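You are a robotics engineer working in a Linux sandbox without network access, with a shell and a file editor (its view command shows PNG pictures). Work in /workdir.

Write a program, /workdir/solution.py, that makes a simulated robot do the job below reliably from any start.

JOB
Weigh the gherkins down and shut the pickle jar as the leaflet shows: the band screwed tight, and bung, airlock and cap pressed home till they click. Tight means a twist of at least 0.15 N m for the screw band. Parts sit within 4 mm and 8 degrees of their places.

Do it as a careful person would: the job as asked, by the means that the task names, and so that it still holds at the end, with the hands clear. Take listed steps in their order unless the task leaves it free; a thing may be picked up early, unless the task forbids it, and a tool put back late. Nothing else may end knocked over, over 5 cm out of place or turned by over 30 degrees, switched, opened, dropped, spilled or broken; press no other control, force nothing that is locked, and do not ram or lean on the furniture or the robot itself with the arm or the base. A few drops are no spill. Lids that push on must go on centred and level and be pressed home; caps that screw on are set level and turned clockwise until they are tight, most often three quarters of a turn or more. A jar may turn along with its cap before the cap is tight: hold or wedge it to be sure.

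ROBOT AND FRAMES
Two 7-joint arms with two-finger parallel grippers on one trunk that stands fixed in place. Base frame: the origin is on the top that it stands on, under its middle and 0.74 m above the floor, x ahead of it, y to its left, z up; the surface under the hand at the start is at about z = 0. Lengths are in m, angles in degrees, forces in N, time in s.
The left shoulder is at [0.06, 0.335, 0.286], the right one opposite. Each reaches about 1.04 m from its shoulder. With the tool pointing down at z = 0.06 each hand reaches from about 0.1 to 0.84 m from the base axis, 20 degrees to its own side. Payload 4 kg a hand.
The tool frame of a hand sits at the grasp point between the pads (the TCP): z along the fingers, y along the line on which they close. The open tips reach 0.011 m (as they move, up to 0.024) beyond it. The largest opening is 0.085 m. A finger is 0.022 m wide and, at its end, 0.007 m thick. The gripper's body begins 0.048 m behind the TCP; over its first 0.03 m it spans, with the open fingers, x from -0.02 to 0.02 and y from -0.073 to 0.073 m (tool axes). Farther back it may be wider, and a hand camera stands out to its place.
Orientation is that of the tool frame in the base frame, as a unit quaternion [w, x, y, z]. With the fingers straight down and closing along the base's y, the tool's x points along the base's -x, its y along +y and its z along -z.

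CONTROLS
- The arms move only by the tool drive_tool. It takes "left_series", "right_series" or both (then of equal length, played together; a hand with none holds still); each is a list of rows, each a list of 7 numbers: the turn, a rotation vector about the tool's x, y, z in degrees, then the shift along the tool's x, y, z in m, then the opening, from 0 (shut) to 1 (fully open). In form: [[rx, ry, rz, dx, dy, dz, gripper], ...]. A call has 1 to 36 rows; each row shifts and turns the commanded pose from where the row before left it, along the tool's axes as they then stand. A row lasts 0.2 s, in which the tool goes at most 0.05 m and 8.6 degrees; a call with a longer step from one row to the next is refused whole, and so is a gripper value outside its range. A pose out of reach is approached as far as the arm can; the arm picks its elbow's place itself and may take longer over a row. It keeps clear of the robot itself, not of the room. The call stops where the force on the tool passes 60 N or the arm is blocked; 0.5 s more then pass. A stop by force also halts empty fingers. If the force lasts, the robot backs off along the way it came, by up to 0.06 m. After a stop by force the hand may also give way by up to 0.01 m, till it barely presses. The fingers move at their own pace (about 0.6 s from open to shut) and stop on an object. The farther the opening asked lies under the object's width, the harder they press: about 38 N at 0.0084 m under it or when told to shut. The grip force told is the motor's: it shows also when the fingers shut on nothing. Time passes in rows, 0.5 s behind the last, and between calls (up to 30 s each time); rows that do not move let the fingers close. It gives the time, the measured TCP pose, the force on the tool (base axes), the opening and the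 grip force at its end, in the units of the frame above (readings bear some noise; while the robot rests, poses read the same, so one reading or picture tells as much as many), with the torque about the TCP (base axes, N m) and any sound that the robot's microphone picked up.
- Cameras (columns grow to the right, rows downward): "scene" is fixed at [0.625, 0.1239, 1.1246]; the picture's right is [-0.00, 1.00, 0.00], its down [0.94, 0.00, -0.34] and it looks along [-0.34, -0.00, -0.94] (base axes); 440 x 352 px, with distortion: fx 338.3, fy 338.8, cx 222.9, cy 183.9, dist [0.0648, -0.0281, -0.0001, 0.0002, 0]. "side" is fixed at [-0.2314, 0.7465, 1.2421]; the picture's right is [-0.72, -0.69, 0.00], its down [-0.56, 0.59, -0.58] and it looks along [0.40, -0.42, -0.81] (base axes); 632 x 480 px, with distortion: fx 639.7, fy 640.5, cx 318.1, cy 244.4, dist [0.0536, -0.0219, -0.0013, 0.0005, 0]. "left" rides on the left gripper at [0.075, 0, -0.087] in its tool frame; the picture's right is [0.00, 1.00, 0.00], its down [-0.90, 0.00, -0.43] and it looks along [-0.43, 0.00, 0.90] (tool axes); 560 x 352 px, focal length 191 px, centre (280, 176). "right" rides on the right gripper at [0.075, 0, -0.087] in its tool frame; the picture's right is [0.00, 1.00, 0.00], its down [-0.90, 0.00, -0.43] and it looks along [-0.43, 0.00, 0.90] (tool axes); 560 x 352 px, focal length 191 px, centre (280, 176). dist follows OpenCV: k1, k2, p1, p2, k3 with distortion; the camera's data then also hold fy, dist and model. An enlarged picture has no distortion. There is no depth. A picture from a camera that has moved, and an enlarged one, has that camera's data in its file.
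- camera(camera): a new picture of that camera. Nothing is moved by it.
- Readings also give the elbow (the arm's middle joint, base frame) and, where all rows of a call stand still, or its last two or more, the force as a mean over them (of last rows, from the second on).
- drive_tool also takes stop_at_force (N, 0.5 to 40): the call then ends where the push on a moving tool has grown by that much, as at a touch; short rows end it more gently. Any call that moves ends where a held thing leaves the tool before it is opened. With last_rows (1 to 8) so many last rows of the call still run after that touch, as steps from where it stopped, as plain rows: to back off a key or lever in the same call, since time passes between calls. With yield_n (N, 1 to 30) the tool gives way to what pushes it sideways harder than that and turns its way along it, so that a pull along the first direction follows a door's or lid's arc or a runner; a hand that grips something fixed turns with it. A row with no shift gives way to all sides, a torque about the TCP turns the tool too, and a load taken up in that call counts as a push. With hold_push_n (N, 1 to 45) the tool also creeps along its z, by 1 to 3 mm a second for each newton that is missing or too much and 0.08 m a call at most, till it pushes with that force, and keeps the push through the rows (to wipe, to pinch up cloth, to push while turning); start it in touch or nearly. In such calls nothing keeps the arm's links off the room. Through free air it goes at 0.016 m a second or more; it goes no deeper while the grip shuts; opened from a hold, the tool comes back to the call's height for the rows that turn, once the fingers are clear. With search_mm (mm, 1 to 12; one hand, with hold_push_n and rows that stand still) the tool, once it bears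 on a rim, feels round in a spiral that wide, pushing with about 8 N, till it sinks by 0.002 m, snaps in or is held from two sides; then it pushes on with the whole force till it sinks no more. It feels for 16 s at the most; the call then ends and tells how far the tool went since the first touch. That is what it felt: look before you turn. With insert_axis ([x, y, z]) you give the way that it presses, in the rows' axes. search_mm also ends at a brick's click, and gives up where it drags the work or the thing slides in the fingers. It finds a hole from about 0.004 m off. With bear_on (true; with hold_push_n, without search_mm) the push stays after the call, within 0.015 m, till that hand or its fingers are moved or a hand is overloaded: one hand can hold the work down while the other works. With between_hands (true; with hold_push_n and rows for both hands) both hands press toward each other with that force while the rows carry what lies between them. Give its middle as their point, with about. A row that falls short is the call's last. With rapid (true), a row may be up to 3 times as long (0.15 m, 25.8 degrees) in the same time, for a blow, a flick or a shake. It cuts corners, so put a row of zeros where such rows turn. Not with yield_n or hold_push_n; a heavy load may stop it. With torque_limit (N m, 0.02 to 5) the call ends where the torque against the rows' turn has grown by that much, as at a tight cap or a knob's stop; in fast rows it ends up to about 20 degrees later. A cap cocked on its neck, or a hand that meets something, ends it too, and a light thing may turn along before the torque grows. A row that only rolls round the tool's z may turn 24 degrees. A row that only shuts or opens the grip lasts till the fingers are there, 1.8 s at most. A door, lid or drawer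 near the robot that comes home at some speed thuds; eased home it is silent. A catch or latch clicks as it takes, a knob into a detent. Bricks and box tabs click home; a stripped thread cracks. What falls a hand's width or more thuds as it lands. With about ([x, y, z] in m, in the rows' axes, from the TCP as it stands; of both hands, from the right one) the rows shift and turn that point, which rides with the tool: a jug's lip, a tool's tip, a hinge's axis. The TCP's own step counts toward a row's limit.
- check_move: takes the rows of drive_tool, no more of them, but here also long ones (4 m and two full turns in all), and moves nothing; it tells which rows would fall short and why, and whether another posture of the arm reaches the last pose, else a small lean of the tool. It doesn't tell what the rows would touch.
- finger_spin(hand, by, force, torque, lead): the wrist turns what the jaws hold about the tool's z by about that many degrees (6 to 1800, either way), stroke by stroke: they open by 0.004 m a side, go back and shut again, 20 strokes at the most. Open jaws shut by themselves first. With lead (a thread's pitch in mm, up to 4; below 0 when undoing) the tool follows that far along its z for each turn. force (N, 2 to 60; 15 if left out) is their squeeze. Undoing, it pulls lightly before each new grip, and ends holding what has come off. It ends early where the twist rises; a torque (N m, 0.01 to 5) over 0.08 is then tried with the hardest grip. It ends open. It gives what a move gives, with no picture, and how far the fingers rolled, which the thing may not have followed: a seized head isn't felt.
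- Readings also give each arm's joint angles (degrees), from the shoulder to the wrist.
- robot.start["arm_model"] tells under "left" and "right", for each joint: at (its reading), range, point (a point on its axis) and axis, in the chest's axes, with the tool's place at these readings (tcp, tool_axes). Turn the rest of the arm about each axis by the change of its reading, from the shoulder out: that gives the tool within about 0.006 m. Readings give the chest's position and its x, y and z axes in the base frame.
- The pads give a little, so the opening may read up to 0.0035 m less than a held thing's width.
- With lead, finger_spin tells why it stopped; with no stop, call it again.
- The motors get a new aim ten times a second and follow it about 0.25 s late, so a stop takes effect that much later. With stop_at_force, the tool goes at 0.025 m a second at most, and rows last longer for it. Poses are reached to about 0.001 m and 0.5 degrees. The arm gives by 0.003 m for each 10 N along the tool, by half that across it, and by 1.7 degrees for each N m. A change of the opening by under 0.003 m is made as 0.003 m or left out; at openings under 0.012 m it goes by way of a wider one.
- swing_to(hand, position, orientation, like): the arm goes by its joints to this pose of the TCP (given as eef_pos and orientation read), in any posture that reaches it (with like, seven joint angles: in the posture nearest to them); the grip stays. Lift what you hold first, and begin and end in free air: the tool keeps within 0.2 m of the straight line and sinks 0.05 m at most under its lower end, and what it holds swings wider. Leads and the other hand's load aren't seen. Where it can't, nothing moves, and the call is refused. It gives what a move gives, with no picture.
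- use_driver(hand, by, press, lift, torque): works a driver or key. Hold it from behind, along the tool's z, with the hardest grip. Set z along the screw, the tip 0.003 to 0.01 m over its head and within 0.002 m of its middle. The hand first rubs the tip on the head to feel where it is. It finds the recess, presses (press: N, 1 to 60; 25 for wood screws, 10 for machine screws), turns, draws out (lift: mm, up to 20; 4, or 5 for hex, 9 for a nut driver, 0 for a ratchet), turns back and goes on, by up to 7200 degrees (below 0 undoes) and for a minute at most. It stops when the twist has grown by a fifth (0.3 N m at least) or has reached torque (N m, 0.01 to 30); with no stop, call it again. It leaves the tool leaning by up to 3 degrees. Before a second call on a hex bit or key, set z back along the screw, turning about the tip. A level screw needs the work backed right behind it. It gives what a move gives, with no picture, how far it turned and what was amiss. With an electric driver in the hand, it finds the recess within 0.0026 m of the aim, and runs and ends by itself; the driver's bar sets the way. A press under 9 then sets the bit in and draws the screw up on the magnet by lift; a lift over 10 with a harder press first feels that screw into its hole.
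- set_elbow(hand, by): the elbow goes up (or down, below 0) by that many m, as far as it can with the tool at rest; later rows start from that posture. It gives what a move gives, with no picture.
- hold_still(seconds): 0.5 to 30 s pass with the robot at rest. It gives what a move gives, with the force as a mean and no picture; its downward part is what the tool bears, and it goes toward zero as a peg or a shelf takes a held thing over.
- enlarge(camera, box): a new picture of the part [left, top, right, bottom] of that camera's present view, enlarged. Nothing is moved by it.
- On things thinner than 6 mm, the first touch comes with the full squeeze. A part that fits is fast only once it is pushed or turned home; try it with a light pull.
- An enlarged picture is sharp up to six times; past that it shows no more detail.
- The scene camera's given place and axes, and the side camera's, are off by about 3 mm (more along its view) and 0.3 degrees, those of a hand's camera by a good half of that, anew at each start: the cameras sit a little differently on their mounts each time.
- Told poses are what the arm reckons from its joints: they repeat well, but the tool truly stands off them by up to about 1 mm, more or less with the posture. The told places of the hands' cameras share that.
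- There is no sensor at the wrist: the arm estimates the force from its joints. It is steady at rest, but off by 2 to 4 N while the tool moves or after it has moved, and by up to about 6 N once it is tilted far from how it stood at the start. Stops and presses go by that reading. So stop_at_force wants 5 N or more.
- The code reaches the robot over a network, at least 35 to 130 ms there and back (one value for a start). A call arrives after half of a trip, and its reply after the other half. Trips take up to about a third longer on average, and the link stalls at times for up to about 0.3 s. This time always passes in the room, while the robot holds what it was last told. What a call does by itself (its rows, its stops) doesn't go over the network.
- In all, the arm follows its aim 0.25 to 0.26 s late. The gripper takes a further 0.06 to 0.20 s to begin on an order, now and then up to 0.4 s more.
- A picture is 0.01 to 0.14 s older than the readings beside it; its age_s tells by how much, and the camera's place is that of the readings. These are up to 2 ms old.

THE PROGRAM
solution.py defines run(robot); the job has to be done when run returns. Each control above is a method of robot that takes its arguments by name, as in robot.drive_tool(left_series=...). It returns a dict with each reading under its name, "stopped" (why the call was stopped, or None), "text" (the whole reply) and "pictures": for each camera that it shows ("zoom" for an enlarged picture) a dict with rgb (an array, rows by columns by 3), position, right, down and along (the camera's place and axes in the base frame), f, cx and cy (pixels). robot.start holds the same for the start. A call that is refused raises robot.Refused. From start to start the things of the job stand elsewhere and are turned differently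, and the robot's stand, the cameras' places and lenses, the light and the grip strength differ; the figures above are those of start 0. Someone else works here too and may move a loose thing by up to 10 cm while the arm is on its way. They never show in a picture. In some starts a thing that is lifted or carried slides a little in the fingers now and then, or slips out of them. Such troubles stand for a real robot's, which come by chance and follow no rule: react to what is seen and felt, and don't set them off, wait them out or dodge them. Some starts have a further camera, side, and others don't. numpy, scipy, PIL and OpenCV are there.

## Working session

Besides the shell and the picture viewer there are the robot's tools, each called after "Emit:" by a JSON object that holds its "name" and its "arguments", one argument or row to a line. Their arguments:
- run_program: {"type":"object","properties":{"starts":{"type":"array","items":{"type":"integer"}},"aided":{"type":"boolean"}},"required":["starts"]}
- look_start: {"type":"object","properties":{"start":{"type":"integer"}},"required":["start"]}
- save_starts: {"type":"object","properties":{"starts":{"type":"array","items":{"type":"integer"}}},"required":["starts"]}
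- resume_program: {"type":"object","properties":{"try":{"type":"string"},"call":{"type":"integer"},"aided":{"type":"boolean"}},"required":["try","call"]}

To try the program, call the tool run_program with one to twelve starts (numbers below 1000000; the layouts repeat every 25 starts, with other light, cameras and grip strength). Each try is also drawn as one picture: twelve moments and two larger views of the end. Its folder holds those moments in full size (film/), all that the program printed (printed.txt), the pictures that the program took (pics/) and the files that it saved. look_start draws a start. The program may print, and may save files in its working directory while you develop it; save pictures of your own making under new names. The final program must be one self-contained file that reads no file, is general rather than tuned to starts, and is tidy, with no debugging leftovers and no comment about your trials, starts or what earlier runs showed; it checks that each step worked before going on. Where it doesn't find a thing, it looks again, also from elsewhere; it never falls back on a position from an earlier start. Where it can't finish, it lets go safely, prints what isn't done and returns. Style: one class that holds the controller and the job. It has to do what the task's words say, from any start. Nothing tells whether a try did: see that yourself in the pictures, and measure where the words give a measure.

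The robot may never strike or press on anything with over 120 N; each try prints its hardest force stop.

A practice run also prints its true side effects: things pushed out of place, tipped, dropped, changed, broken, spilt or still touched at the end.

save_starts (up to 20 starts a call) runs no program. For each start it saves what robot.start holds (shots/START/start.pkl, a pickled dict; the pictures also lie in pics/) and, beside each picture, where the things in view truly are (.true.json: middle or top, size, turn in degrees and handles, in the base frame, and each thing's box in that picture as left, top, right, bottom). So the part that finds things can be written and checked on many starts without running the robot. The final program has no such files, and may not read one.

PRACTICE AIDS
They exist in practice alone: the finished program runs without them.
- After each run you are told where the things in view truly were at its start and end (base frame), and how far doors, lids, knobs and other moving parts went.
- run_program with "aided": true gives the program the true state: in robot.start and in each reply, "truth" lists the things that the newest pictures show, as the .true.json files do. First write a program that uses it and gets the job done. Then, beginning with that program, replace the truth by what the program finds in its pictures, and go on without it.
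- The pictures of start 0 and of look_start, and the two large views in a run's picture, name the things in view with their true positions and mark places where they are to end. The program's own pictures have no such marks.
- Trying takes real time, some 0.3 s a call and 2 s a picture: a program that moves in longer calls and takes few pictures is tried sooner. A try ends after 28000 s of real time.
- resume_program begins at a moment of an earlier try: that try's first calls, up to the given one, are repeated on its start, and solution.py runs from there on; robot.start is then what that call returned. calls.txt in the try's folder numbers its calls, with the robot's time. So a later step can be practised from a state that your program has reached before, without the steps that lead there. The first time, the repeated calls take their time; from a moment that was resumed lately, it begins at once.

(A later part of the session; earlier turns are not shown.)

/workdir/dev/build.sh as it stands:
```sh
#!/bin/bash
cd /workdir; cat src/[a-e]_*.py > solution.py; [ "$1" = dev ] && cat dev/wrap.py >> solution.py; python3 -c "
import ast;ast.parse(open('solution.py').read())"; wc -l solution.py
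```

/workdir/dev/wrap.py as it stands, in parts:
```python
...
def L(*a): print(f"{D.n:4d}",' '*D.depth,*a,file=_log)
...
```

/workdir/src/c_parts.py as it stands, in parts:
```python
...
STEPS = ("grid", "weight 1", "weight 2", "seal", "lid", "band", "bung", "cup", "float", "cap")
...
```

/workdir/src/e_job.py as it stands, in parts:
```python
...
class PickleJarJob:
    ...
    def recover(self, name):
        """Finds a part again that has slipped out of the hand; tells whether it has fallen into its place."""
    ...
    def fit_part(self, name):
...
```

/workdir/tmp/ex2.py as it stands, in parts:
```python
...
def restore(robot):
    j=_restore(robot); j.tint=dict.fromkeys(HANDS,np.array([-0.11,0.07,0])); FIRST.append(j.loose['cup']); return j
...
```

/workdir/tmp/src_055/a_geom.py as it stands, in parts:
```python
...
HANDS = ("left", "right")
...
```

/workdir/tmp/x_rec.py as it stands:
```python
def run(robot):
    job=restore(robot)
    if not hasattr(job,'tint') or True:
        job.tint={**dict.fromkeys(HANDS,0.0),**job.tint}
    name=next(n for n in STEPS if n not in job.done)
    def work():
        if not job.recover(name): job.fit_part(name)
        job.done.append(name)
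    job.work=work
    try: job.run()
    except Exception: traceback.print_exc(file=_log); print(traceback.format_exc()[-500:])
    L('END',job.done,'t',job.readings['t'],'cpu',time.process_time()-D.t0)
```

```bash
cd /workdir; cat src/c_parts.py
```

```text
# ---------------------------------------------------------------- the things
# Every part has its origin under its middle, as it stands when it is fitted;
# a weight has it on the axis of the jar.

LEAFLET_FACE = shift(y=-0.096) @ rot(0, 63)
SHAPES = {
    "jar": mesh(lathe([(60.85, 158), (60.85, 172.1), (52, 172.1), (52, 175.1), (48.8, 175.1), (48.8, 158)]),
                lathe([(0, 124.2), (48.1, 124.2), (48.1, 124.3), (0, 124.3)]), glass=True),
    "grid": mesh(lathe([(0, 0), (47.15, 0), (47.15, 4.3), (7, 4.3), (7, 36), (0, 36)], 1.0)),
    "weight": mesh(half_lathe([(45.2, 0), (45.2, 13.4), (43.3, 15.9)], 8),
                   block(19.4, 28.6, -15.5, 15.5, 15.9, 31.5)),
    "seal": mesh(lathe([(56, 0), (60.85, 0), (60.85, 3.5), (52.7, 3.5), (52.7, 0), (56, 0)], 0.3)),
    "lid": mesh(lathe([(8.2, 5), (8.2, 0), (47, 0), (47, 9.2), (60.55, 9.2), (60.55, 13.3), (16.8, 13.3), (16.8, 25),
                       (8.2, 25), (8.2, 5)], 0.25)),
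    "band": mesh(lathe([(63, 10), (63, 0), (65.75, 0), (65.75, 26), (51.8, 26), (51.8, 23), (63, 23), (63, 10)], 0.8),
                 block(50, 73.4, -5.8, 5.8, 26, 46, 1.1), block(-73.4, -50, -5.8, 5.8, 26, 46, 1.1)),
    "bung": mesh(lathe([(4.8, 10), (4.8, 0), (6.7, 0), (8, 4), (8, 13), (13.95, 13), (13.95, 21.6), (6.1, 21.6),
                        (4.8, 20.9), (4.8, 10)])),
    "cup": mesh(lathe([(0, 0), (3.9, 0), (3.9, 17), (16.8, 17), (16.8, 51), (20.4, 51), (20.4, 53), (16.8, 53),
                       (16.8, 61.6), (14.8, 61.6), (14.8, 20), (0, 20)])),
    "float": mesh(lathe([(0, 0), (10.45, 0), (10.45, 29), (5.95, 29), (5.95, 43.9), (0, 43.9)], 0.85)),
    "cap": mesh(lathe([(0, 20), (17.8, 20), (17.8, 0), (20.7, 0), (20.7, 22.4), (0, 22.4)], 0.55)),
    "cross": mesh(block(-70, 70, -7, 7, 0, 12), block(-7, 7, -70, 70, 0, 12)),
    "rack": mesh(block(-60, 60, -28, 28, 0, 20)),
    "leaflet": mesh(apply(LEAFLET_FACE, block(-210, 210, 0, 297, -1, 0))),
}
PAD = [(-10.9, -26.3), (10.9, -26.3), (10.9, 6.6), (9.6, 9.6), (6.6, 10.9), (-6.6, 10.9), (-9.6, 9.6), (-10.9, 6.6)]
OPEN_PADS = mesh(*(apply(rot(2, side) @ rot(0, 90), prism(PAD, *layer))
                   for side in (0, 180) for layer in ((42.54, 44.07), (44.07, 49.18))))
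BRINE = mesh(lathe([(0, 124), (48, 124), (48, 125), (0, 125)]))
LEAFLET_BODY = mesh(apply(LEAFLET_FACE, block(-218, 218, -8, 305, -1, 6)), block(-218, 218, 30, 105, 0, 260),
                    block(-218, 218, -96, 105, 0, 1))
JAR_BODY = mesh(lathe([(70, 0), (70, 140), (61, 158), (61, 172), (52, 175), (49, 175), (49, 125), (0, 125)]))
BODIES = {**SHAPES, "jar": JAR_BODY, "leaflet": LEAFLET_BODY}
MASKS = {**BODIES, "leaflet": mesh(apply(LEAFLET_FACE, block(-218, 218, 30, 305, -1, 6)))}
CLOUDS = {kind: cloud(shape, 0.013 if kind == "leaflet" else 0.007) for kind, shape in BODIES.items()}
MIDDLES = {kind: (shape.corners.min(0) + shape.corners.max(0)) / 2 for kind, shape in BODIES.items()}
RADII = {kind: np.linalg.norm(shape.corners - MIDDLES[kind], axis=1).max() for kind, shape in BODIES.items()}

# Log of red over green and of blue over green, both less the table's, and of brightness over the picture's; then the
# spread of the first two and that of the last.
COLOURS = {
    "jar": (0.1, -0.63, -0.05, 0.22, 0.6), "grid": (0.11, -0.12, 0.35, 0.09, 0.3),
    "weight": (0.13, -0.09, -0.25, 0.06, 0.5), "seal": (0.85, -0.63, 0.3, 0.25, 0.7),
    "lid": (0.16, -0.18, 0.35, 0.09, 0.3), "band": (-0.39, -0.48, -0.4, 0.2, 0.8),
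    "bung": (0.14, -0.08, -1.0, 0.12, 0.4), "float": (0.32, -1.05, 0.1, 0.3, 0.7),
    "cap": (1.04, -0.18, 0.2, 0.26, 0.7), "cross": (0.41, -0.49, 0.1, 0.15, 0.6),
    "rack": (0.38, -0.46, 0.1, 0.15, 0.6), "leaflet": (0.17, -0.18, 0.25, 0.08, 0.4),
}


def lowest(kind, pose):
    return apply(pose, SHAPES[kind].corners)[:, 2].min()


# Parts that are not round, and the sides toward which they are tried when they may be tipped over.
KEYED = {"weight": range(0, 360, 45), "band": range(0, 180, 45)}


def tipped(kind, angle, side=0):
    """A rest with the middle over the origin, tipped over by an angle toward one side."""
    pose = rot(1, angle) @ rot(2, side) @ shift(*-MIDDLES[kind])
    height = -lowest(kind, pose)
    return shift(z=height) @ pose, height, 360 * (angle != 180)


def lying(pose):
    return 20 < lean(pose) < 160


# The ways in which a thing comes to rest, the usual one first: its pose, the height of its outline and the
# period of its turn. A weight that is let go at half a right angle falls on its foot.
UPRIGHT = np.eye(4)
RESTS = {
    "jar": [(UPRIGHT, 0.1245, 0)], "grid": [(UPRIGHT, 0.003, 0)], "seal": [(UPRIGHT, 0.003, 0)],
    "lid": [(UPRIGHT, 0.012, 0)], "band": [(UPRIGHT, 0.024, 180)], "cup": [tipped("cup", 84.2)],
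    "weight": [(shift(x=-0.024), 0.011, 360), *(tipped("weight", angle) for angle in (45, -45, 90, -90, 133, -126))],
    "bung": [(UPRIGHT, 0.019, 0), *(tipped("bung", angle) for angle in (61, 90, 180))],
    "float": [(UPRIGHT, 0.022, 0), tipped("float", 90)],
    "cap": [(UPRIGHT, 0.018, 0), tipped("cap", 90), tipped("cap", 180)],
    "cross": [(UPRIGHT, 0.01, 90)], "rack": [(UPRIGHT, 0.018, 180)],
}

# First guesses for a fallen part, which may lean on anything, and the levels on which it may lie in or on the jar.
TUMBLES = {kind: [rests[0], *(tipped(kind, angle, side) for angle in (20, 45, 70, 90, 110, 135, 160)
                              for side in KEYED.get(kind, [0]))] for kind, rests in RESTS.items()}
JAR_LEVELS = (0.178, 0.129)

# The leaflet's steps. For each kind of part: what it is centred on, the heights of its foot where it first
# meets the jar, where it can be let go at the latest and where it is home, and the most that the tool may lean.
STEPS = ("grid", "weight 1", "weight 2", "seal", "lid", "band", "bung", "cup", "float", "cap")
SEATS = {kind: SimpleNamespace(on=on, entry=entry * MM, landed=landed * MM, home=home * MM, lean=most)
         for kind, (on, entry, landed, home, most) in {
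             "grid": ("jar", 175, 129, 126, 20), "weight": ("grid", 175, 136, 130, 15),
             "seal": ("jar", 175, 177.5, 172, 20), "lid": ("jar", 176, 171, 168, 30),
             "band": ("lid", 181, 168.5, 165, 30), "bung": ("lid", 193, 188, 180, 80),
             "cup": ("bung", 202.5, 194, 186, 85), "float": ("bung", 248, 223, 213, 80),
             "cap": ("bung", 248, 244, 239.5, 80)}.items()}

# How much wider than a part the fingers open to leave it on the jar, where that differs from the usual.
RELEASE_ROOM = {"weight": 0.004, "seal": 0.005, "float": 0.005, "cup": 0.02}

# Push fits: the height of the face to press on, the opening that sets the finger tips on it, and the height
# and the width at which the part can be turned.
PUSH_FITS = {"bung": (0.022, 0.0, 0.015, 0.028), "cup": (0.062, 0.026, 0.0545, 0.034), "cap": (0.023, 0.0, 0.01, 0.042)}

# The pushes that are tried on a push fit, in newtons, until it clicks.
PUSHES = (15, 24, 36)

# Parts that are felt into their places if they come down on the rim.
FELT_IN = ("lid", "bung", "cup", "cap")

# The band's thread: its lead, the height under which the band is down, and the rise in twist that means tight.
BAND_LEAD, BAND_DOWN, TIGHT_TWIST = 0.006, 0.161, 0.45


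def kind_of(name):
    return name.split()[0]


def middles_apart(kind, a, b):
    return apart(a @ shift(*MIDDLES[kind]), b @ shift(*MIDDLES[kind]))


def pinch(place, width, tilt):
    """Tool pose that has the lowest corners of the pads at a place, closes along its y and leans by tilt."""
    corner = 0.0066 * np.clip(tilt / 30, -1, 1)
    rise = 0.0043 + (0.0066 - abs(corner)) * abs(np.sin(np.radians(tilt)))
    return place @ shift(z=rise) @ rot(1, tilt) @ TOOL_DOWN @ shift(x=corner, z=0.0043 - tip_reach(width))


def cup_grasps():
    """Grasps across the lying cup; those that lean from its stem, or take the stem, serve only to lay it elsewhere."""
    ways = [(tilt, roll, 0.009) for tilt in range(40, 135, 5) for roll in (0, -10, 10)]
    for tilt, roll, depth in ways + [(tilt, roll, 0.004) for tilt in range(60, 121, 15) for roll in (-23, 23)]:
        under_flange = 0.051 - (0.011 + depth * np.cos(np.radians(tilt))) / np.sin(np.radians(tilt))
        place = rot(2, roll) @ shift(z=under_flange if tilt < 90 else 0.034)
        tool = place @ rot(1, -tilt) @ TOOL_DOWN @ shift(z=depth - tip_reach(0.034))
        for turn in (0, 180):
            yield tool @ rot(2, turn), 0.034, 0.15 * abs(tilt - 55) + 0.3 * abs(roll) + turn / 18, tilt < 90
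    for tilt, roll, turn in product((90, 105, 120, 135), (0, -15, 15, -25, 25, -35, 35), (0, 180)):
        tool = rot(2, roll) @ shift(z=0.0035) @ rot(1, -tilt) @ TOOL_DOWN @ shift(z=0.003 - tip_reach(0.008))
        yield tool @ rot(2, turn), 0.008, 30 + 0.3 * abs(roll), False


def pinch_grasps(kind):
    """Pinches at any lean; those of endless cost serve only to lay the part elsewhere."""
    places = {
        "grid": [(spin @ shift(z=0.016), 0.014, 0) for spin in spins()],
        "weight": [(shift(0.018, 0, 0.0175) @ spin, 0.032, 0) for spin in spins(2)]
        + [(shift(0.024, 0, 0.0175) @ rot(2, turn), 0.010, np.inf) for turn in (90, 270)]
        + [(edge @ shift(z=0.008) @ rot(1, 90) @ rot(2, turn), 0.016, np.inf) for turn in (90, 270)
           for edge in (shift(x=0.0165) @ rot(2, 180), *rot(2, [-40, -20, 0, 20, 40]) @ shift(x=0.033))],
        "seal": [(spin @ shift(0.057, 0, height) @ rot(2, turn), 0.009, cost) for spin in spins()
                 for turn in (90, 270) for height, cost in ((-0.0003, 0), (0.0009, 5))],
        "lid": [(spin @ shift(z=0.0155), 0.034, 0) for spin in spins()],
        "band": [(spin @ shift(0.062, 0, 0.029) @ rot(2, turn), width, cost) for spin in spins(2)
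                 for turn, width, cost in ((0, 0.012, 0), (180, 0.012, 0), (90, 0.024, 3), (270, 0.024, 3))]
        + [(spin @ shift(0.059, 0, 0.012) @ rot(2, turn), 0.014, np.inf)
           for spin in spins() if abs(spin[1, 0]) > 0.4 for turn in (90, 270)],
        "bung": [(spin @ shift(z=0.0135), 0.028, 0) for spin in spins()],
        "float": [(spin @ shift(aside, 0, 0.033), 0.012, 4000 * abs(aside)) for spin in spins()
                  for aside in (0, -0.0025, 0.0025)],
        "cap": [(spin @ shift(z=0.008), 0.042, 0) for spin in spins()],
    }
    steepest = max(SEATS[kind].lean, 55)
    for place, width, cost in places[kind]:
        for tilt in range(-steepest, steepest + 1, 5):
            tool = pinch(place, width, tilt)
            against_rim = kind == "weight" and tool[0, 2] < -0.01
            fits = cost < np.inf and abs(tilt) <= SEATS[kind].lean and not against_rim
            yield tool, width, min(cost, 5) + 0.3 * abs(tilt), fits
    from_below = {"bung": (0.02, 0.028), "float": (0.022, 0.021), "cap": (0.018, 0.042)}
    if kind in from_below:
        height, width = from_below[kind]
        for spin in spins():
            for tilt in (45, 50, 55, 70, 90):
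                for side in (-1, 1):
                    yield pinch(spin @ shift(z=height) @ rot(0, 180), width, side * tilt), width, 30, False


def fingers_pass(kind, tool, width):
    """Whether the open fingers come to a grasp without meeting the part itself."""
    x, y, z = apply(np.linalg.inv(tool), CLOUDS[kind]).T
    beside, behind = np.abs(y) - (width + GRASP_ROOM) / 2, tip_reach(width + GRASP_ROOM) - z
    return not np.any((np.abs(x) < 0.013) & (behind > 0.004) & (-0.002 < beside) & (beside < 0.016))


def list_grasps(kind):
    """The ways to hold a part: tool poses in its frame, widths, costs, and whether it can be fitted so."""
    grasps = [grasp for grasp in (cup_grasps() if kind == "cup" else pinch_grasps(kind))
              if fingers_pass(kind, *grasp[:2])]
    return SimpleNamespace(**dict(zip(("tool", "width", "cost", "fits"), map(np.array, zip(*grasps)))))


GRASPS = {kind: list_grasps(kind) for kind in SEATS}


def tube(radius, length):
    return mesh(lathe([(0, 0), *((radius, z) for z in np.linspace(0, length, 8)), (0, length)])[:, ::4])


def hand_model(tool, opening):
    """The fingers and the palm, a little too large."""
    tip, half = tip_reach(opening) / MM, opening / MM / 2
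    skins = [block(-24, 24, -62, 62, -90, -46)]
    for side in (rot(2, 0), rot(2, 180)):
        skins += [apply(side, skin) for skin in (
            block(-12, 12, half - 0.3, half + 8.5, tip - 39, tip + 1),
            block(-15, 15, half + 4, half + 15, tip - 50, tip - 6),
            block(-21, 21, half * 0.6 + 3, half + 30, -50, tip - 38))]
    return [(mesh(*skins), tool)]


def arm_model(hand, joints):
    """The foot and the links of an arm."""
    elbow, wrist, _ = arm_frames(hand, joints)
    return [(tube(53, 340), shift(*SHOULDER[hand][:2])), (tube(60, 440), elbow @ rot(0, 180)),
            (tube(56, 340), wrist @ rot(0, 180))]


POST = [(tube(56, 110), np.eye(4)), (tube(32, 900), shift(x=0.01) @ rot(1, -14))]

# Places of the hand cameras for a look over the table: x, y to the hand's own side, z, and the forward lean.
SURVEYS = ([(0.24, 0.2, 0.46, 0), (0.3, 0.38, 0.46, 3), (0.44, 0.24, 0.5, 25), (0.52, 0.06, 0.5, 30)],
           [(0.3, 0.04, 0.5, -5), (0.46, 0.34, 0.52, 15)])
SEARCH_ORDER = ("jar", "band", "seal", "cap", "rack", "cross", "lid", "grid", "bung", "float", "weight 1", "weight 2",
                "cup")
LEAST_SCORE = {**dict.fromkeys(SHAPES, 0.33), "cross": 0.18, "float": 0.15, "cup": 0.2}
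STRICTNESS = (0.8, 0.5)
LEAST_SUPPORT = 0.45
STAND_OFF = 0.075
```

```bash
cd /workdir; dev/exp.sh runs/056_start66/state351.pkl; ls runs/056_start66/*.pkl; cat tmp/sm.sh tmp/lg.sh
```

```text
runs/056_start66/state108.pkl
runs/056_start66/state142.pkl
runs/056_start66/state176.pkl
runs/056_start66/state209.pkl
runs/056_start66/state244.pkl
runs/056_start66/state351.pkl
runs/056_start66/state43.pkl
runs/056_start66/state628.pkl
runs/056_start66/state642.pkl
runs/056_start66/state694.pkl
runs/056_start66/state730.pkl
runs/056_start66/state76.pkl
#!/bin/bash
# short log: only the unusual
for r in "$@"; do echo "== $r"; grep -v "   \. \|   c \|   f v" /workdir/runs/$r/log.txt | grep -v "{ search\|{ recover\|= recover.*False\|= calib.*True\|= survey\|= plan\|= sight -> True\|= feel\|= close_on.*True\|= measure_hold\|= measure .*True\|= sits.*True\|= pick.*True\|= lower.*True\|= fit_part\|{ pick\|{ lower\|= inspect.*-> (\|{ twist\|{ press\|= press.*True\|heard: snap\|{ tighten\|= tighten\|NO ROUTE 0.03" | cut -c1-170 | awk '/{ fit_part/{printf "%s:%s%s ",$1,$4,$5; n=1; next} /= twist/{printf "%s ",$6; n=1; next} {if(n)print ""; n=0; print}'; done
#!/bin/bash
# lg.sh run from to [all]
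if [ -n "$4" ]; then awk -v a=$2 -v b=$3 '$1>=a && $1<=b' /workdir/runs/$1/log.txt | cut -c1-190
else awk -v a=$2 -v b=$3 '$1>=a && $1<=b' /workdir/runs/$1/log.txt | grep -v "   \. \|   c \|   f v" | cut -c1-190; fi
```

Emit:
{"name": "resume_program", "arguments": {
  "try": "056_start66",
  "call": 351,
  "aided": true
}}

```text
start 66: the program ran to its end; ended at 759 s after 166 calls; force stops 0; side effects: none; picture: runs/058_start66/film.png
truly, at the start (base frame, m): pressing grid middle [0.133, 0.087, 0.018], turned 76.0 degrees; marble weight middle [0.475, 0.222, 0.016], turned 116.0 degrees; marble weight middle [0.454, 0.073, 0.016], turned -175.0 degrees; rubber seal middle [0.234, -0.311, 0.01], turned -66.0 degrees; jar lid middle [0.455, -0.266, 0.013], turned -107.0 degrees; airlock float middle [0.45, -0.01, 0.022], turned 5.0 degrees; screw band middle [0.412, -0.523, 0.023], turned -124.0 degrees; rubber bung middle [0.28, 0.336, 0.011], turned 30.0 degrees; airlock cup middle [0.277, 0.128, 0.018], turned -168.0 degrees; airlock cap middle [0.098, 0.222, 0.012], turned -131.0 degrees; leaflet middle [0.664, -0.05, 0.133], turned -90.0 degrees; pickle jar middle [0.29, -0.1, 0.088], turned -90.0 degrees; airlock holder middle [0.38, 0.07, 0.01], turned -90.0 degrees; seal holder middle [0.241, -0.276, 0.006], turned -11.0 degrees
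truly, at the end (base frame, m): pressing grid middle [0.295, -0.091, 0.144], turned 39.0 degrees; marble weight middle [0.296, -0.063, 0.146], turned 84.0 degrees; marble weight middle [0.291, -0.119, 0.146], turned -96.0 degrees; rubber seal middle [0.295, -0.091, 0.174], turned -94.0 degrees; jar lid middle [0.294, -0.092, 0.18], turned -80.0 degrees; airlock float middle [0.296, -0.091, 0.235], turned 5.0 degrees; screw band middle [0.294, -0.092, 0.181], turned -151.0 degrees; rubber bung middle [0.294, -0.092, 0.192], turned 16.0 degrees; airlock cup middle [0.295, -0.092, 0.217], turned 131.0 degrees; airlock cap middle [0.295, -0.091, 0.251], turned -27.0 degrees
The gherkins are weighed down and the jar is shut.
```

```bash
cd /workdir; tmp/sm.sh 058_start66; tmp/lg.sh 058_start66 0 70 a | grep -v "   f v\|   c "
```

```text
== 058_start66
0:bung 42:cup 89:float 125:cap 
 166  END ['grid', 'weight 1', 'weight 2', 'seal', 'lid', 'band', 'bung', 'cup', 'float', 'cap'] t 759.2 cpu 11.022215163
   0  { fit_part bung
   0   { pick bung
   0    = plan bung -> (14.77,left,407) 
   1       . drive l (228.0,335.1,516.7 y-31 t160.2) F [ 0.3 -2.3 -1.1] w85.3/0  Mz-0.07
   2       . swing r (227.0,-335.4,516.3 y-18 t159.7) F [ 0.8  0.  -2.6] w85.3/0  [  0 -30  -1  90   0 100  16]
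   3       . swing l (312.7,334.0,106.0 y-0 t155.2) F [ 0.6 -0.2 -0.1] w85.3/0  [  0  30   1 117   0  58   1]
   5    = measure left bung -> True (279.3,335.0,0.1 y-0 t0.0)T(280,336,11 f0 y30 t0)
   5    = plan bung -> (13.88,left,407) 
   6       . drive l (312.9,333.9,106.3 y-0 t155.2) F [ 0.6 -0.3 -0.2] w42.2/0  Mz-0.05
   7       . swing l (314.0,335.3,106.4 y-0 t155.0) F [-0.5 -0.4  0.9] w42.2/0  [  0  30   1 116   0  58   1]
   8        . drive l (295.5,335.0,65.6 y-0 t155.0) F [0.  0.4 0.7] w42.2/0  Mz0.00
   9         . drive l (282.5,334.4,37.7 y-0 t155.0) F [ 1.4 -0.3 -0.4] w42.2/0  Mz-0.03
   9     = feel left -> 0.0008745 
  10        . drive l (282.8,334.3,38.1 y0 t155.3) F [ 1.3 -1.3  1. ] w20.4/9  Mz-0.07
  10    = close_on left -> True 
  11       . drive l (282.6,334.6,67.9 y0 t155.3) F [ 0.4 -1.  -1.6] w20.4/8  Mz-0.22
  13    = measure_hold -> None bung(279.1,334.7,29.8 y0 t0.4)T(280,335,41 f30 y27 t0)
  13   = pick bung -> True 
  13   { lower bung
  14       . swing l (269.0,-5.4,253.2 y0 t155.6) F [ 0.7 -0.5 -0.7] w20.4/8  [-44  27  -2  87 -16  84 -41]
  16    = sight -> True (292.9,-91.8,0.0 y-0 t0.0)T(294,-92,88 f0 y-97 t0)
  17       . swing l (271.4,1.3,282.5 y0 t155.8) F [ 0.1  0.3 -1.4] w20.4/8  [-43  25  -1  84 -16  89 -42]
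  18       . swing l (297.3,-90.8,255.4 y0 t155.5) F [ 0.2 -1.6 -0.3] w20.4/8  [-48  38  -2  68 -17  91 -48]
  20    = measure_hold -> None bung(294.5,-90.5,217.9 y0 t0.1)T(295,-91,229 f217 y27 t1)
  21       . drive l (297.7,-90.8,242.9 y-0 t155.5) F [ 1.3 -1.8 -0.4] w25.8/37  Mz-0.20
  22       . drive l (296.6,-91.5,235.7 y-0 t155.5) F [ 1.4 -1.2  1.1] w26.5/38  Mz-0.12
  23       . drive l (297.8,-90.1,236.5 y0 t155.6) F [ 2.3  1.  -1.2] w26.5/39  Mz-0.04
  24       . drive l (296.4,-90.7,236.4 y-0 t155.6) F [ 2.1  0.8 -0.6] w26.5/38  Mz-0.06
  25       . drive l (297.7,-91.2,236.2 y-0 t155.6) F [ 2.2 -0.1 -1. ] w26.5/39  Mz-0.08
  26        . drive l (297.0,-91.5,229.3 y-0 t155.6) F [ 0.7  0.4 -0.1] w25.8/38 STOP Mz-0.10
  27        . drive l (297.1,-91.6,229.2 y-0 t155.6) F [ 0.9 -0.6  0.7] w25.8/38 STOP Mz-0.14
  27    = feel left -> 0.01517 (294.1,-91.6,191.2 y-0 t0.1)
  28       . drive l (297.0,-91.6,224.5 y-0 t155.8) F [-0.7  3.8 27.6] w25.8/38  Mz-0.23
  29       . drive l (296.9,-91.6,224.6 y-0 t155.9) F [ 0.9 -0.5  7.7] w25.8/38  Mz-0.40
  29   = lower bung -> True 
  30      . drive l (296.9,-91.6,224.5 y-0 t155.9) F [ 1.3 -0.1 -0.1] w25.8/10  Mz-0.26
  31      . drive l (296.9,-91.6,224.4 y-0 t155.9) F [ 1.4  0.  -0.3] w40.5/0  Mz-0.24
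  32      . drive l (297.4,-90.9,270.6 y0 t155.9) F [ 1.1 -0.4 -0.5] w40.5/0  Mz-0.16
  32   { press left bung 0
  33       . swing l (294.2,-91.3,251.2 y-45 t179.8) F [ 0.4 -1.7  1.4] w40.5/0  [-60  26  -1  83   0  71 -16]
  34       . drive l (294.2,-91.2,251.2 y-45 t179.8) F [ 0.4 -1.7  1.4] w0.0/28  Mz-0.18
  35       . drive l (294.5,-89.8,242.0 y-45 t179.9) F [ 0.7 -1.4  0.2] w0.0/28  Mz-0.16
  36        . drive l (293.8,-90.6,233.1 y-45 t179.9) F [-0.4 -0.4  1.3] w0.0/27 STOP Mz-0.12
  37        . drive l (293.8,-90.7,233.1 y-45 t179.8) F [-0.3 -1.4 -0.3] w0.0/27 STOP Mz-0.14
  37    = feel left -> 0.01087 
  38       . drive l (294.0,-90.6,233.0 y-45 t179.7) F [-0.7  2.4 14.6] w0.0/30  Mz-0.16
  39       . drive l (293.9,-90.6,231.4 y-45 t179.6) F [-2.4  4.4 23.9] w0.0/30  Mz-0.18
  40      >> drive_tool ['heard: snap']
  40       . drive l (293.8,-90.7,226.7 y-45 t179.6) F [-2.7  8.1 35.9] w0.0/30  Mz-0.26
  41       . drive l (293.5,-90.3,226.8 y-45 t179.6) F [-2.2  0.6 11.6] w0.0/30  Mz-0.17
  42       . drive l (294.3,-90.7,243.8 y-45 t179.9) F [ 0.  -1.3 -2. ] w0.0/28  Mz-0.16
  42   = press left bung -> True 
  42  = fit_part bung -> None 
  42  { fit_part cup
  42   { pick cup
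  42    = plan cup -> (12.53,left,22) 
  43       . drive l (295.1,-90.5,244.4 y-45 t179.7) F [-0.4 -1.2 -0.3] w85.3/0  Mz-0.20
  44       . swing l (322.1,-40.9,294.0 y-45 t179.7) F [-0.2 -0.9 -2. ] w85.3/0  [-54  21  -1  83   0  76 -10]
  45       . swing l (320.1,135.1,95.2 y-154 t149.5) F [ 0.4 -0.1 -0.9] w85.3/0  [-21  39  -4 103 -13  65 140]
  47    = measure left cup -> True (246.7,122.2,15.0 y12 t84.3)T(277,128,18 f-5 y-168 t84)
  47    = plan cup -> (11.6,right,18) 
  48       . drive r (227.4,-335.2,516.1 y-18 t159.8) F [ 0.7 -0.2 -2.7] w85.3/0  Mz0.07
  49       . swing l (227.4,334.8,517.1 y-90 t160.1) F [ 0.1 -1.8 -0.7] w85.3/0  [ -2 -30   2  90   1 100  90]
  50       . swing r (413.4,-118.6,401.3 y90 t171.0) F [ 0.5 -0.8 -0.3] w85.3/0  [ 22  15   2  73   8  95 -65]
  51       . swing r (319.0,137.7,94.9 y-168 t150.8) F [ 2.8  1.1 -1.7] w85.3/0  [  49   59    4   56   14   88 -144]
  53    = measure right cup -> True (249.0,120.6,14.7 y12 t84.3)T(277,128,18 f-5 y-168 t84)
  53    = plan cup -> (10.5,right,18) 
  54       . drive r (319.8,138.2,95.8 y-168 t150.8) F [ 1.8  0.7 -1.7] w48.3/0  Mz0.16
  55       . swing r (321.6,136.5,95.4 y-168 t150.7) F [ 1.8  0.5 -1.9] w48.3/0  [  49   59    4   56   14   88 -144]
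  56        . drive r (300.8,131.9,56.2 y-167 t150.8) F [ 2.  -1.5 -1.8] w48.3/0  Mz0.07
  57         . drive r (286.7,128.4,29.6 y-168 t150.6) F [ 2.  -3.5 -1.6] w48.3/0  Mz-0.21
  57     = feel right -> 0.0008047 
  58        . drive r (286.5,128.7,30.0 y-168 t150.8) F [ 1.6 -4.  -1.7] w36.4/40  Mz-0.26
  58    = close_on right -> True 
  59       . drive r (286.1,128.9,60.4 y-168 t150.8) F [ 2.4 -1.5 -1.8] w36.4/40  Mz-0.04
  61    = measure_hold -> None cup(249.2,119.3,43.4 y14 t84.9)T(277,126,48 f24 y173 t85)
  61   = pick cup -> True 
  61   { lower cup
  62       . swing r (201.7,-91.2,341.1 y122 t144.2) F [ 2.6  0.9 -3.6] w36.4/40  [ 86   9   3 101 -26  95 -32]
  63       . swing r (253.5,-88.3,276.9 y134 t124.1) F [ 0.5  0.1 -3.5] w36.4/39  [ 87  27   2 106 -38  93 -31]
  65    = sight -> True (294.8,-93.1,0.0 y1 t0.0)T(294,-92,88 f0 y-97 t0)
  66       . swing r (288.1,-82.5,266.6 y133 t124.2) F [ 2.1  1.1 -3.6] w36.4/39  [ 83  28   1 105 -41  90 -33]
  68    = measure_hold -> None cup(295.9,-92.1,227.0 y-45 t0.3)T(295,-90,257 f226 y133 t0)
  69       . drive r (288.0,-82.7,253.8 y135 t124.4) F [ 0.7 -0.1 -3.1] w36.4/40  Mz0.14
  70       . drive r (287.8,-81.5,247.4 y134 t124.3) F [ 0.3 -0.4 -3.3] w36.4/39  Mz0.22
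```

```bash
cd /workdir; cat > tmp/x_rec2.py <<'E'
def run(robot):
    job=restore(robot)
    job.tint={**dict.fromkeys(HANDS,0.0),**job.tint}
    name=next(n for n in STEPS if n not in job.done)
    def work():
        if not job.recover(name): job.fit_part(name)
        job.done.append(name)
    job.work=work
    try: job.run()
    except Exception: traceback.print_exc(file=_log); print(traceback.format_exc()[-500:])
    L('END',job.done,'t',job.readings['t'],'cpu',time.process_time()-D.t0)
E
dev/exp.sh runs/042_start12/state128.pkl tmp/x_rec.py; tmp/lg.sh 042_start12 100 160 | head -60
```

```text
 103    = feel right -> 0.003495 (341.5,-99.5,129.4 y92 t0.1)
 103   = lower weight 1 -> True 
 110    = sight -> True (340.5,-100.4,0.0 y0 t0.0)T(340,-100,88 f0 y-90 t0)
 110   = inspect right weight 1 -> (342.6,-99.4,130.4 y93 t0.4) T(341,-72,146 f130 y93 t0) T(599,272,16 f0 y32 t0)
 110   = sits weight 1 -> True 
 110  = fit_part weight 1 -> None 
 110  { fit_part weight 2
 110   { pick weight 2
 110    = plan weight 2 -> None 
 115    = measure left weight 2 -> True (576.2,258.4,0.0 y32 t0.1)T(341,-72,146 f130 y93 t0) T(599,272,16 f0 y32 t0)
 115    = plan weight 2 -> (7.454,left,11) 
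 119     = feel left -> 0.0005574 
 120    = close_on left -> True 
 123    = measure_hold -> None weight 2(576.9,259.4,30.4 y32 t0.4)T(341,-72,146 f130 y93 t0) T(600,273,47 f31 y32 t0)
 123   = pick weight 2 -> True 
 123   { lower weight 2
 126    = sight -> True (340.8,-100.8,0.0 y0 t0.0)T(340,-100,88 f0 y-90 t0)
 128    SLIP swing_to the weight 2 slipped out of the hand ['(376.0,-53.5,266.4 y-178 t179.5)', '(227.9,-334.9,516.9 y-45 t160.3)']
 128   { recover weight 2
 129    { search weight 2 .
 135    = search weight 2 -> None (469.1,-39.4,0.0 y-164 t0.0)
 135   = recover weight 2 -> False 
 135   { pick weight 2
 135    = plan weight 2 -> None 
 140    = measure right weight 2 -> False (469.1,-39.4,0.0 y-164 t0.0)T(341,-72,146 f130 y93 t0) T(448,-42,12 f-12 y-160 t132)
 140    { search weight 2 .
```

Emit:
{"name": "resume_program", "arguments": {
  "try": "042_start12",
  "call": 128,
  "aided": true
}}

```text
start 12: the program ran to its end; ended at 816 s after 210 calls; force stops 0; side effects: none; picture: runs/059_start12/film.png
truly, at the start (base frame, m): pressing grid middle [0.155, -0.009, 0.018], turned 81.0 degrees; marble weight middle [0.467, 0.195, 0.016], turned 115.0 degrees; marble weight middle [0.599, 0.272, 0.016], turned 32.0 degrees; rubber seal middle [0.245, -0.384, 0.009], turned 171.0 degrees; jar lid middle [0.49, -0.272, 0.013], turned -95.0 degrees; airlock float middle [0.497, -0.046, 0.022], turned -92.0 degrees; screw band middle [0.567, -0.438, 0.023], turned 11.0 degrees; rubber bung middle [0.338, 0.174, 0.011], turned -104.0 degrees; airlock cup middle [0.513, -0.105, 0.018], turned 78.0 degrees; airlock cap middle [0.529, 0.103, 0.012], turned -146.0 degrees; leaflet middle [0.674, -0.098, 0.133], turned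 -90.0 degrees; airlock holder middle [0.43, 0.07, 0.01], turned -90.0 degrees; pickle jar middle [0.34, -0.1, 0.088], turned -90.0 degrees; seal holder middle [0.284, -0.314, 0.006], turned -36.0 degrees
truly, at the end (base frame, m): pressing grid middle [0.341, -0.1, 0.144], turned 51.0 degrees; marble weight middle [0.341, -0.072, 0.146], turned 93.0 degrees; marble weight middle [0.342, -0.129, 0.146], turned -88.0 degrees; rubber seal middle [0.245, -0.384, 0.009], turned 171.0 degrees; jar lid middle [0.49, -0.272, 0.013], turned -95.0 degrees; airlock float middle [0.497, -0.046, 0.022], turned -92.0 degrees; screw band middle [0.567, -0.438, 0.023], turned 11.0 degrees; rubber bung middle [0.338, 0.174, 0.011], turned -104.0 degrees; airlock cup middle [0.513, -0.105, 0.018], turned 78.0 degrees; airlock cap middle [0.529, 0.103, 0.012], turned -146.0 degrees
Stopped: the weight 2 was not found within reach
Not done: weight 2, seal, lid, band, bung, cup, float, cap
```

```bash
cd /workdir; tmp/lg.sh 059_start12 0 220 | cut -c1-170 | head -90
```

```text
   0  { recover weight 2
   1   { find_fallen weight 2
   6    { search weight 2 .
  45    = search weight 2 -> None (465.1,-47.4,0.0 y-164 t0.0)
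  45   = find_fallen weight 2 -> None (465.1,-47.4,0.0 y-164 t0.0)T(341,-72,146 f130 y93 t0) T(448,-42,12 f-12 y-160 t132)
  45  = recover weight 2 -> False 
  45  { fit_part weight 2
  45   { pick weight 2
  45    = plan weight 2 -> (5.271,right,9) 
  49    = measure right weight 2 -> True (454.5,-40.4,42.5 y-160 t132.7)T(341,-72,146 f130 y93 t0) T(448,-42,12 f-12 y-160 t132)
  49    = plan weight 2 -> None 
  54    = measure left weight 2 -> True (454.1,-42.0,42.7 y-160 t132.7)T(341,-72,146 f130 y93 t0) T(448,-42,12 f-12 y-160 t132)
  54    = plan weight 2 -> None 
  58     = feel left -> 0.001144 
  59    = close_on left -> True 
  62    = measure_hold -> None weight 2(453.9,-42.0,73.0 y-161 t132.9)T(341,-72,146 f130 y93 t0) T(448,-42,42 f18 y-160 t132)
  62   = pick weight 2 -> False 
  62   { put_aside
  62    = plan weight 2 -> None 
  62    = plan weight 2 -> (12.54,left,34) 
  62    = plan weight 2 -> None 
  62    = plan weight 2 -> (19.43,right,37) 
  62    = plan weight 2 -> (12.45,left,34) 
  62    = plan weight 2 -> (13.27,left,34) 
  62    = plan weight 2 -> (15.9,right,37) 
  62    = plan weight 2 -> (11.86,left,34) 
  62    = plan weight 2 -> (11.75,left,34) 
  62    = plan weight 2 -> None 
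  62    = plan weight 2 -> None 
  62    = plan weight 2 -> None 
  62    = plan weight 2 -> (8.592,right,34) 
  62    = plan weight 2 -> None 
  62    = plan weight 2 -> None 
  62    = plan weight 2 -> (12.96,left,34) 
  62    = plan weight 2 -> (7.87,right,36) 
  67    = feel left -> 0.004106 (389.6,-366.9,33.9 y-30 t44.6)
  70   = put_aside -> None 
  70   { pick weight 2
  70    = plan weight 2 -> (7.87,right,36) 
  77    = measure right weight 2 -> True (385.7,-360.8,-0.4 y-32 t0.0)T(341,-72,146 f130 y93 t0) T(408,-374,16 f0 y-32 t0)
  77    = plan weight 2 -> (7.359,right,34) 
  81    = measure right weight 2 -> True (385.3,-360.9,0.2 y-32 t0.0)T(341,-72,146 f130 y93 t0) T(408,-374,16 f0 y-32 t0)
  81    = plan weight 2 -> (6.658,right,34) 
  85     = feel right -> 0.0006207 
  86    = close_on right -> True 
  89    = measure_hold -> None weight 2(383.9,-361.3,30.5 y-32 t0.7)T(341,-72,146 f130 y93 t0) T(407,-375,46 f30 y-32 t0)
  89   = pick weight 2 -> True 
  89   { lower weight 2
  90    SLIP swing_to the weight 2 slipped out of the hand ['(227.7,335.4,516.7 y-90 t160.2)', '(402.0,-352.7,114.0 y-32 t179.4)']
  90   { recover weight 2
  90    { find_fallen weight 2
  90     { search weight 2 .
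  95     = search weight 2 -> None (378.1,-338.1,0.0 y-48 t0.0)
  95    = find_fallen weight 2 -> None (378.1,-338.1,0.0 y-48 t0.0)T(341,-72,146 f130 y93 t0) T(395,-357,16 f0 y-44 t0)
  95   = recover weight 2 -> False 
  95   { pick weight 2
  95    = plan weight 2 -> (8.049,right,34) 
  99    = measure right weight 2 -> True (375.4,-339.1,-0.1 y-44 t0.1)T(341,-72,146 f130 y93 t0) T(395,-357,16 f0 y-44 t0)
  99    = plan weight 2 -> (7.38,right,34) 
 103     = feel right -> 0.0008213 
 104    = close_on right -> True 
 107   { recover weight 2
 107    { find_fallen weight 2
 107     { search weight 2 .
 112     = search weight 2 -> None (375.5,-336.7,0.0 y-39 t0.0)
 112    = find_fallen weight 2 -> None (375.5,-336.7,0.0 y-39 t0.0)T(341,-72,146 f130 y93 t0) T(393,-356,16 f0 y-44 t0)
 112   = recover weight 2 -> False 
 112   { pick weight 2
 112    = plan weight 2 -> (7.926,right,34) 
 116    = measure right weight 2 -> True (373.7,-338.5,0.0 y-44 t0.0)T(341,-72,146 f130 y93 t0) T(393,-356,16 f0 y-44 t0)
 116    = plan weight 2 -> (7.474,right,34) 
 120     = feel right -> 0.0004309 
 121    = close_on right -> True 
 124    = measure_hold -> None weight 2(372.3,-338.5,30.0 y-44 t0.7)T(341,-72,146 f130 y93 t0) T(393,-356,46 f30 y-44 t0)
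 124   = pick weight 2 -> True 
 124   { lower weight 2
 128    = sight -> True (339.6,-101.0,0.0 y0 t0.0)T(340,-100,88 f0 y-90 t0)
 131    = measure_hold -> None weight 2(339.5,-102.1,199.2 y-87 t0.1)T(341,-72,146 f130 y93 t0) T(342,-129,216 f199 y-88 t1)
 138    = feel right -> 0.003641 (340.2,-102.1,129.7 y-88 t0.1)
 138   = lower weight 2 -> True 
 145    = sight -> True (339.4,-100.8,0.0 y0 t0.0)T(340,-100,88 f0 y-90 t0)
 148    = sight -> True (339.9,-101.3,0.0 y0 t0.0)T(340,-100,88 f0 y-90 t0)
 148   = inspect right weight 2 -> None T(341,-72,146 f130 y93 t0) T(342,-129,146 f130 y-88 t0)
 148   { find_fallen weight 2
 152    { search weight 2 .
 210  END ['grid', 'weight 1'] t 815.5 cpu 259.275889613
```

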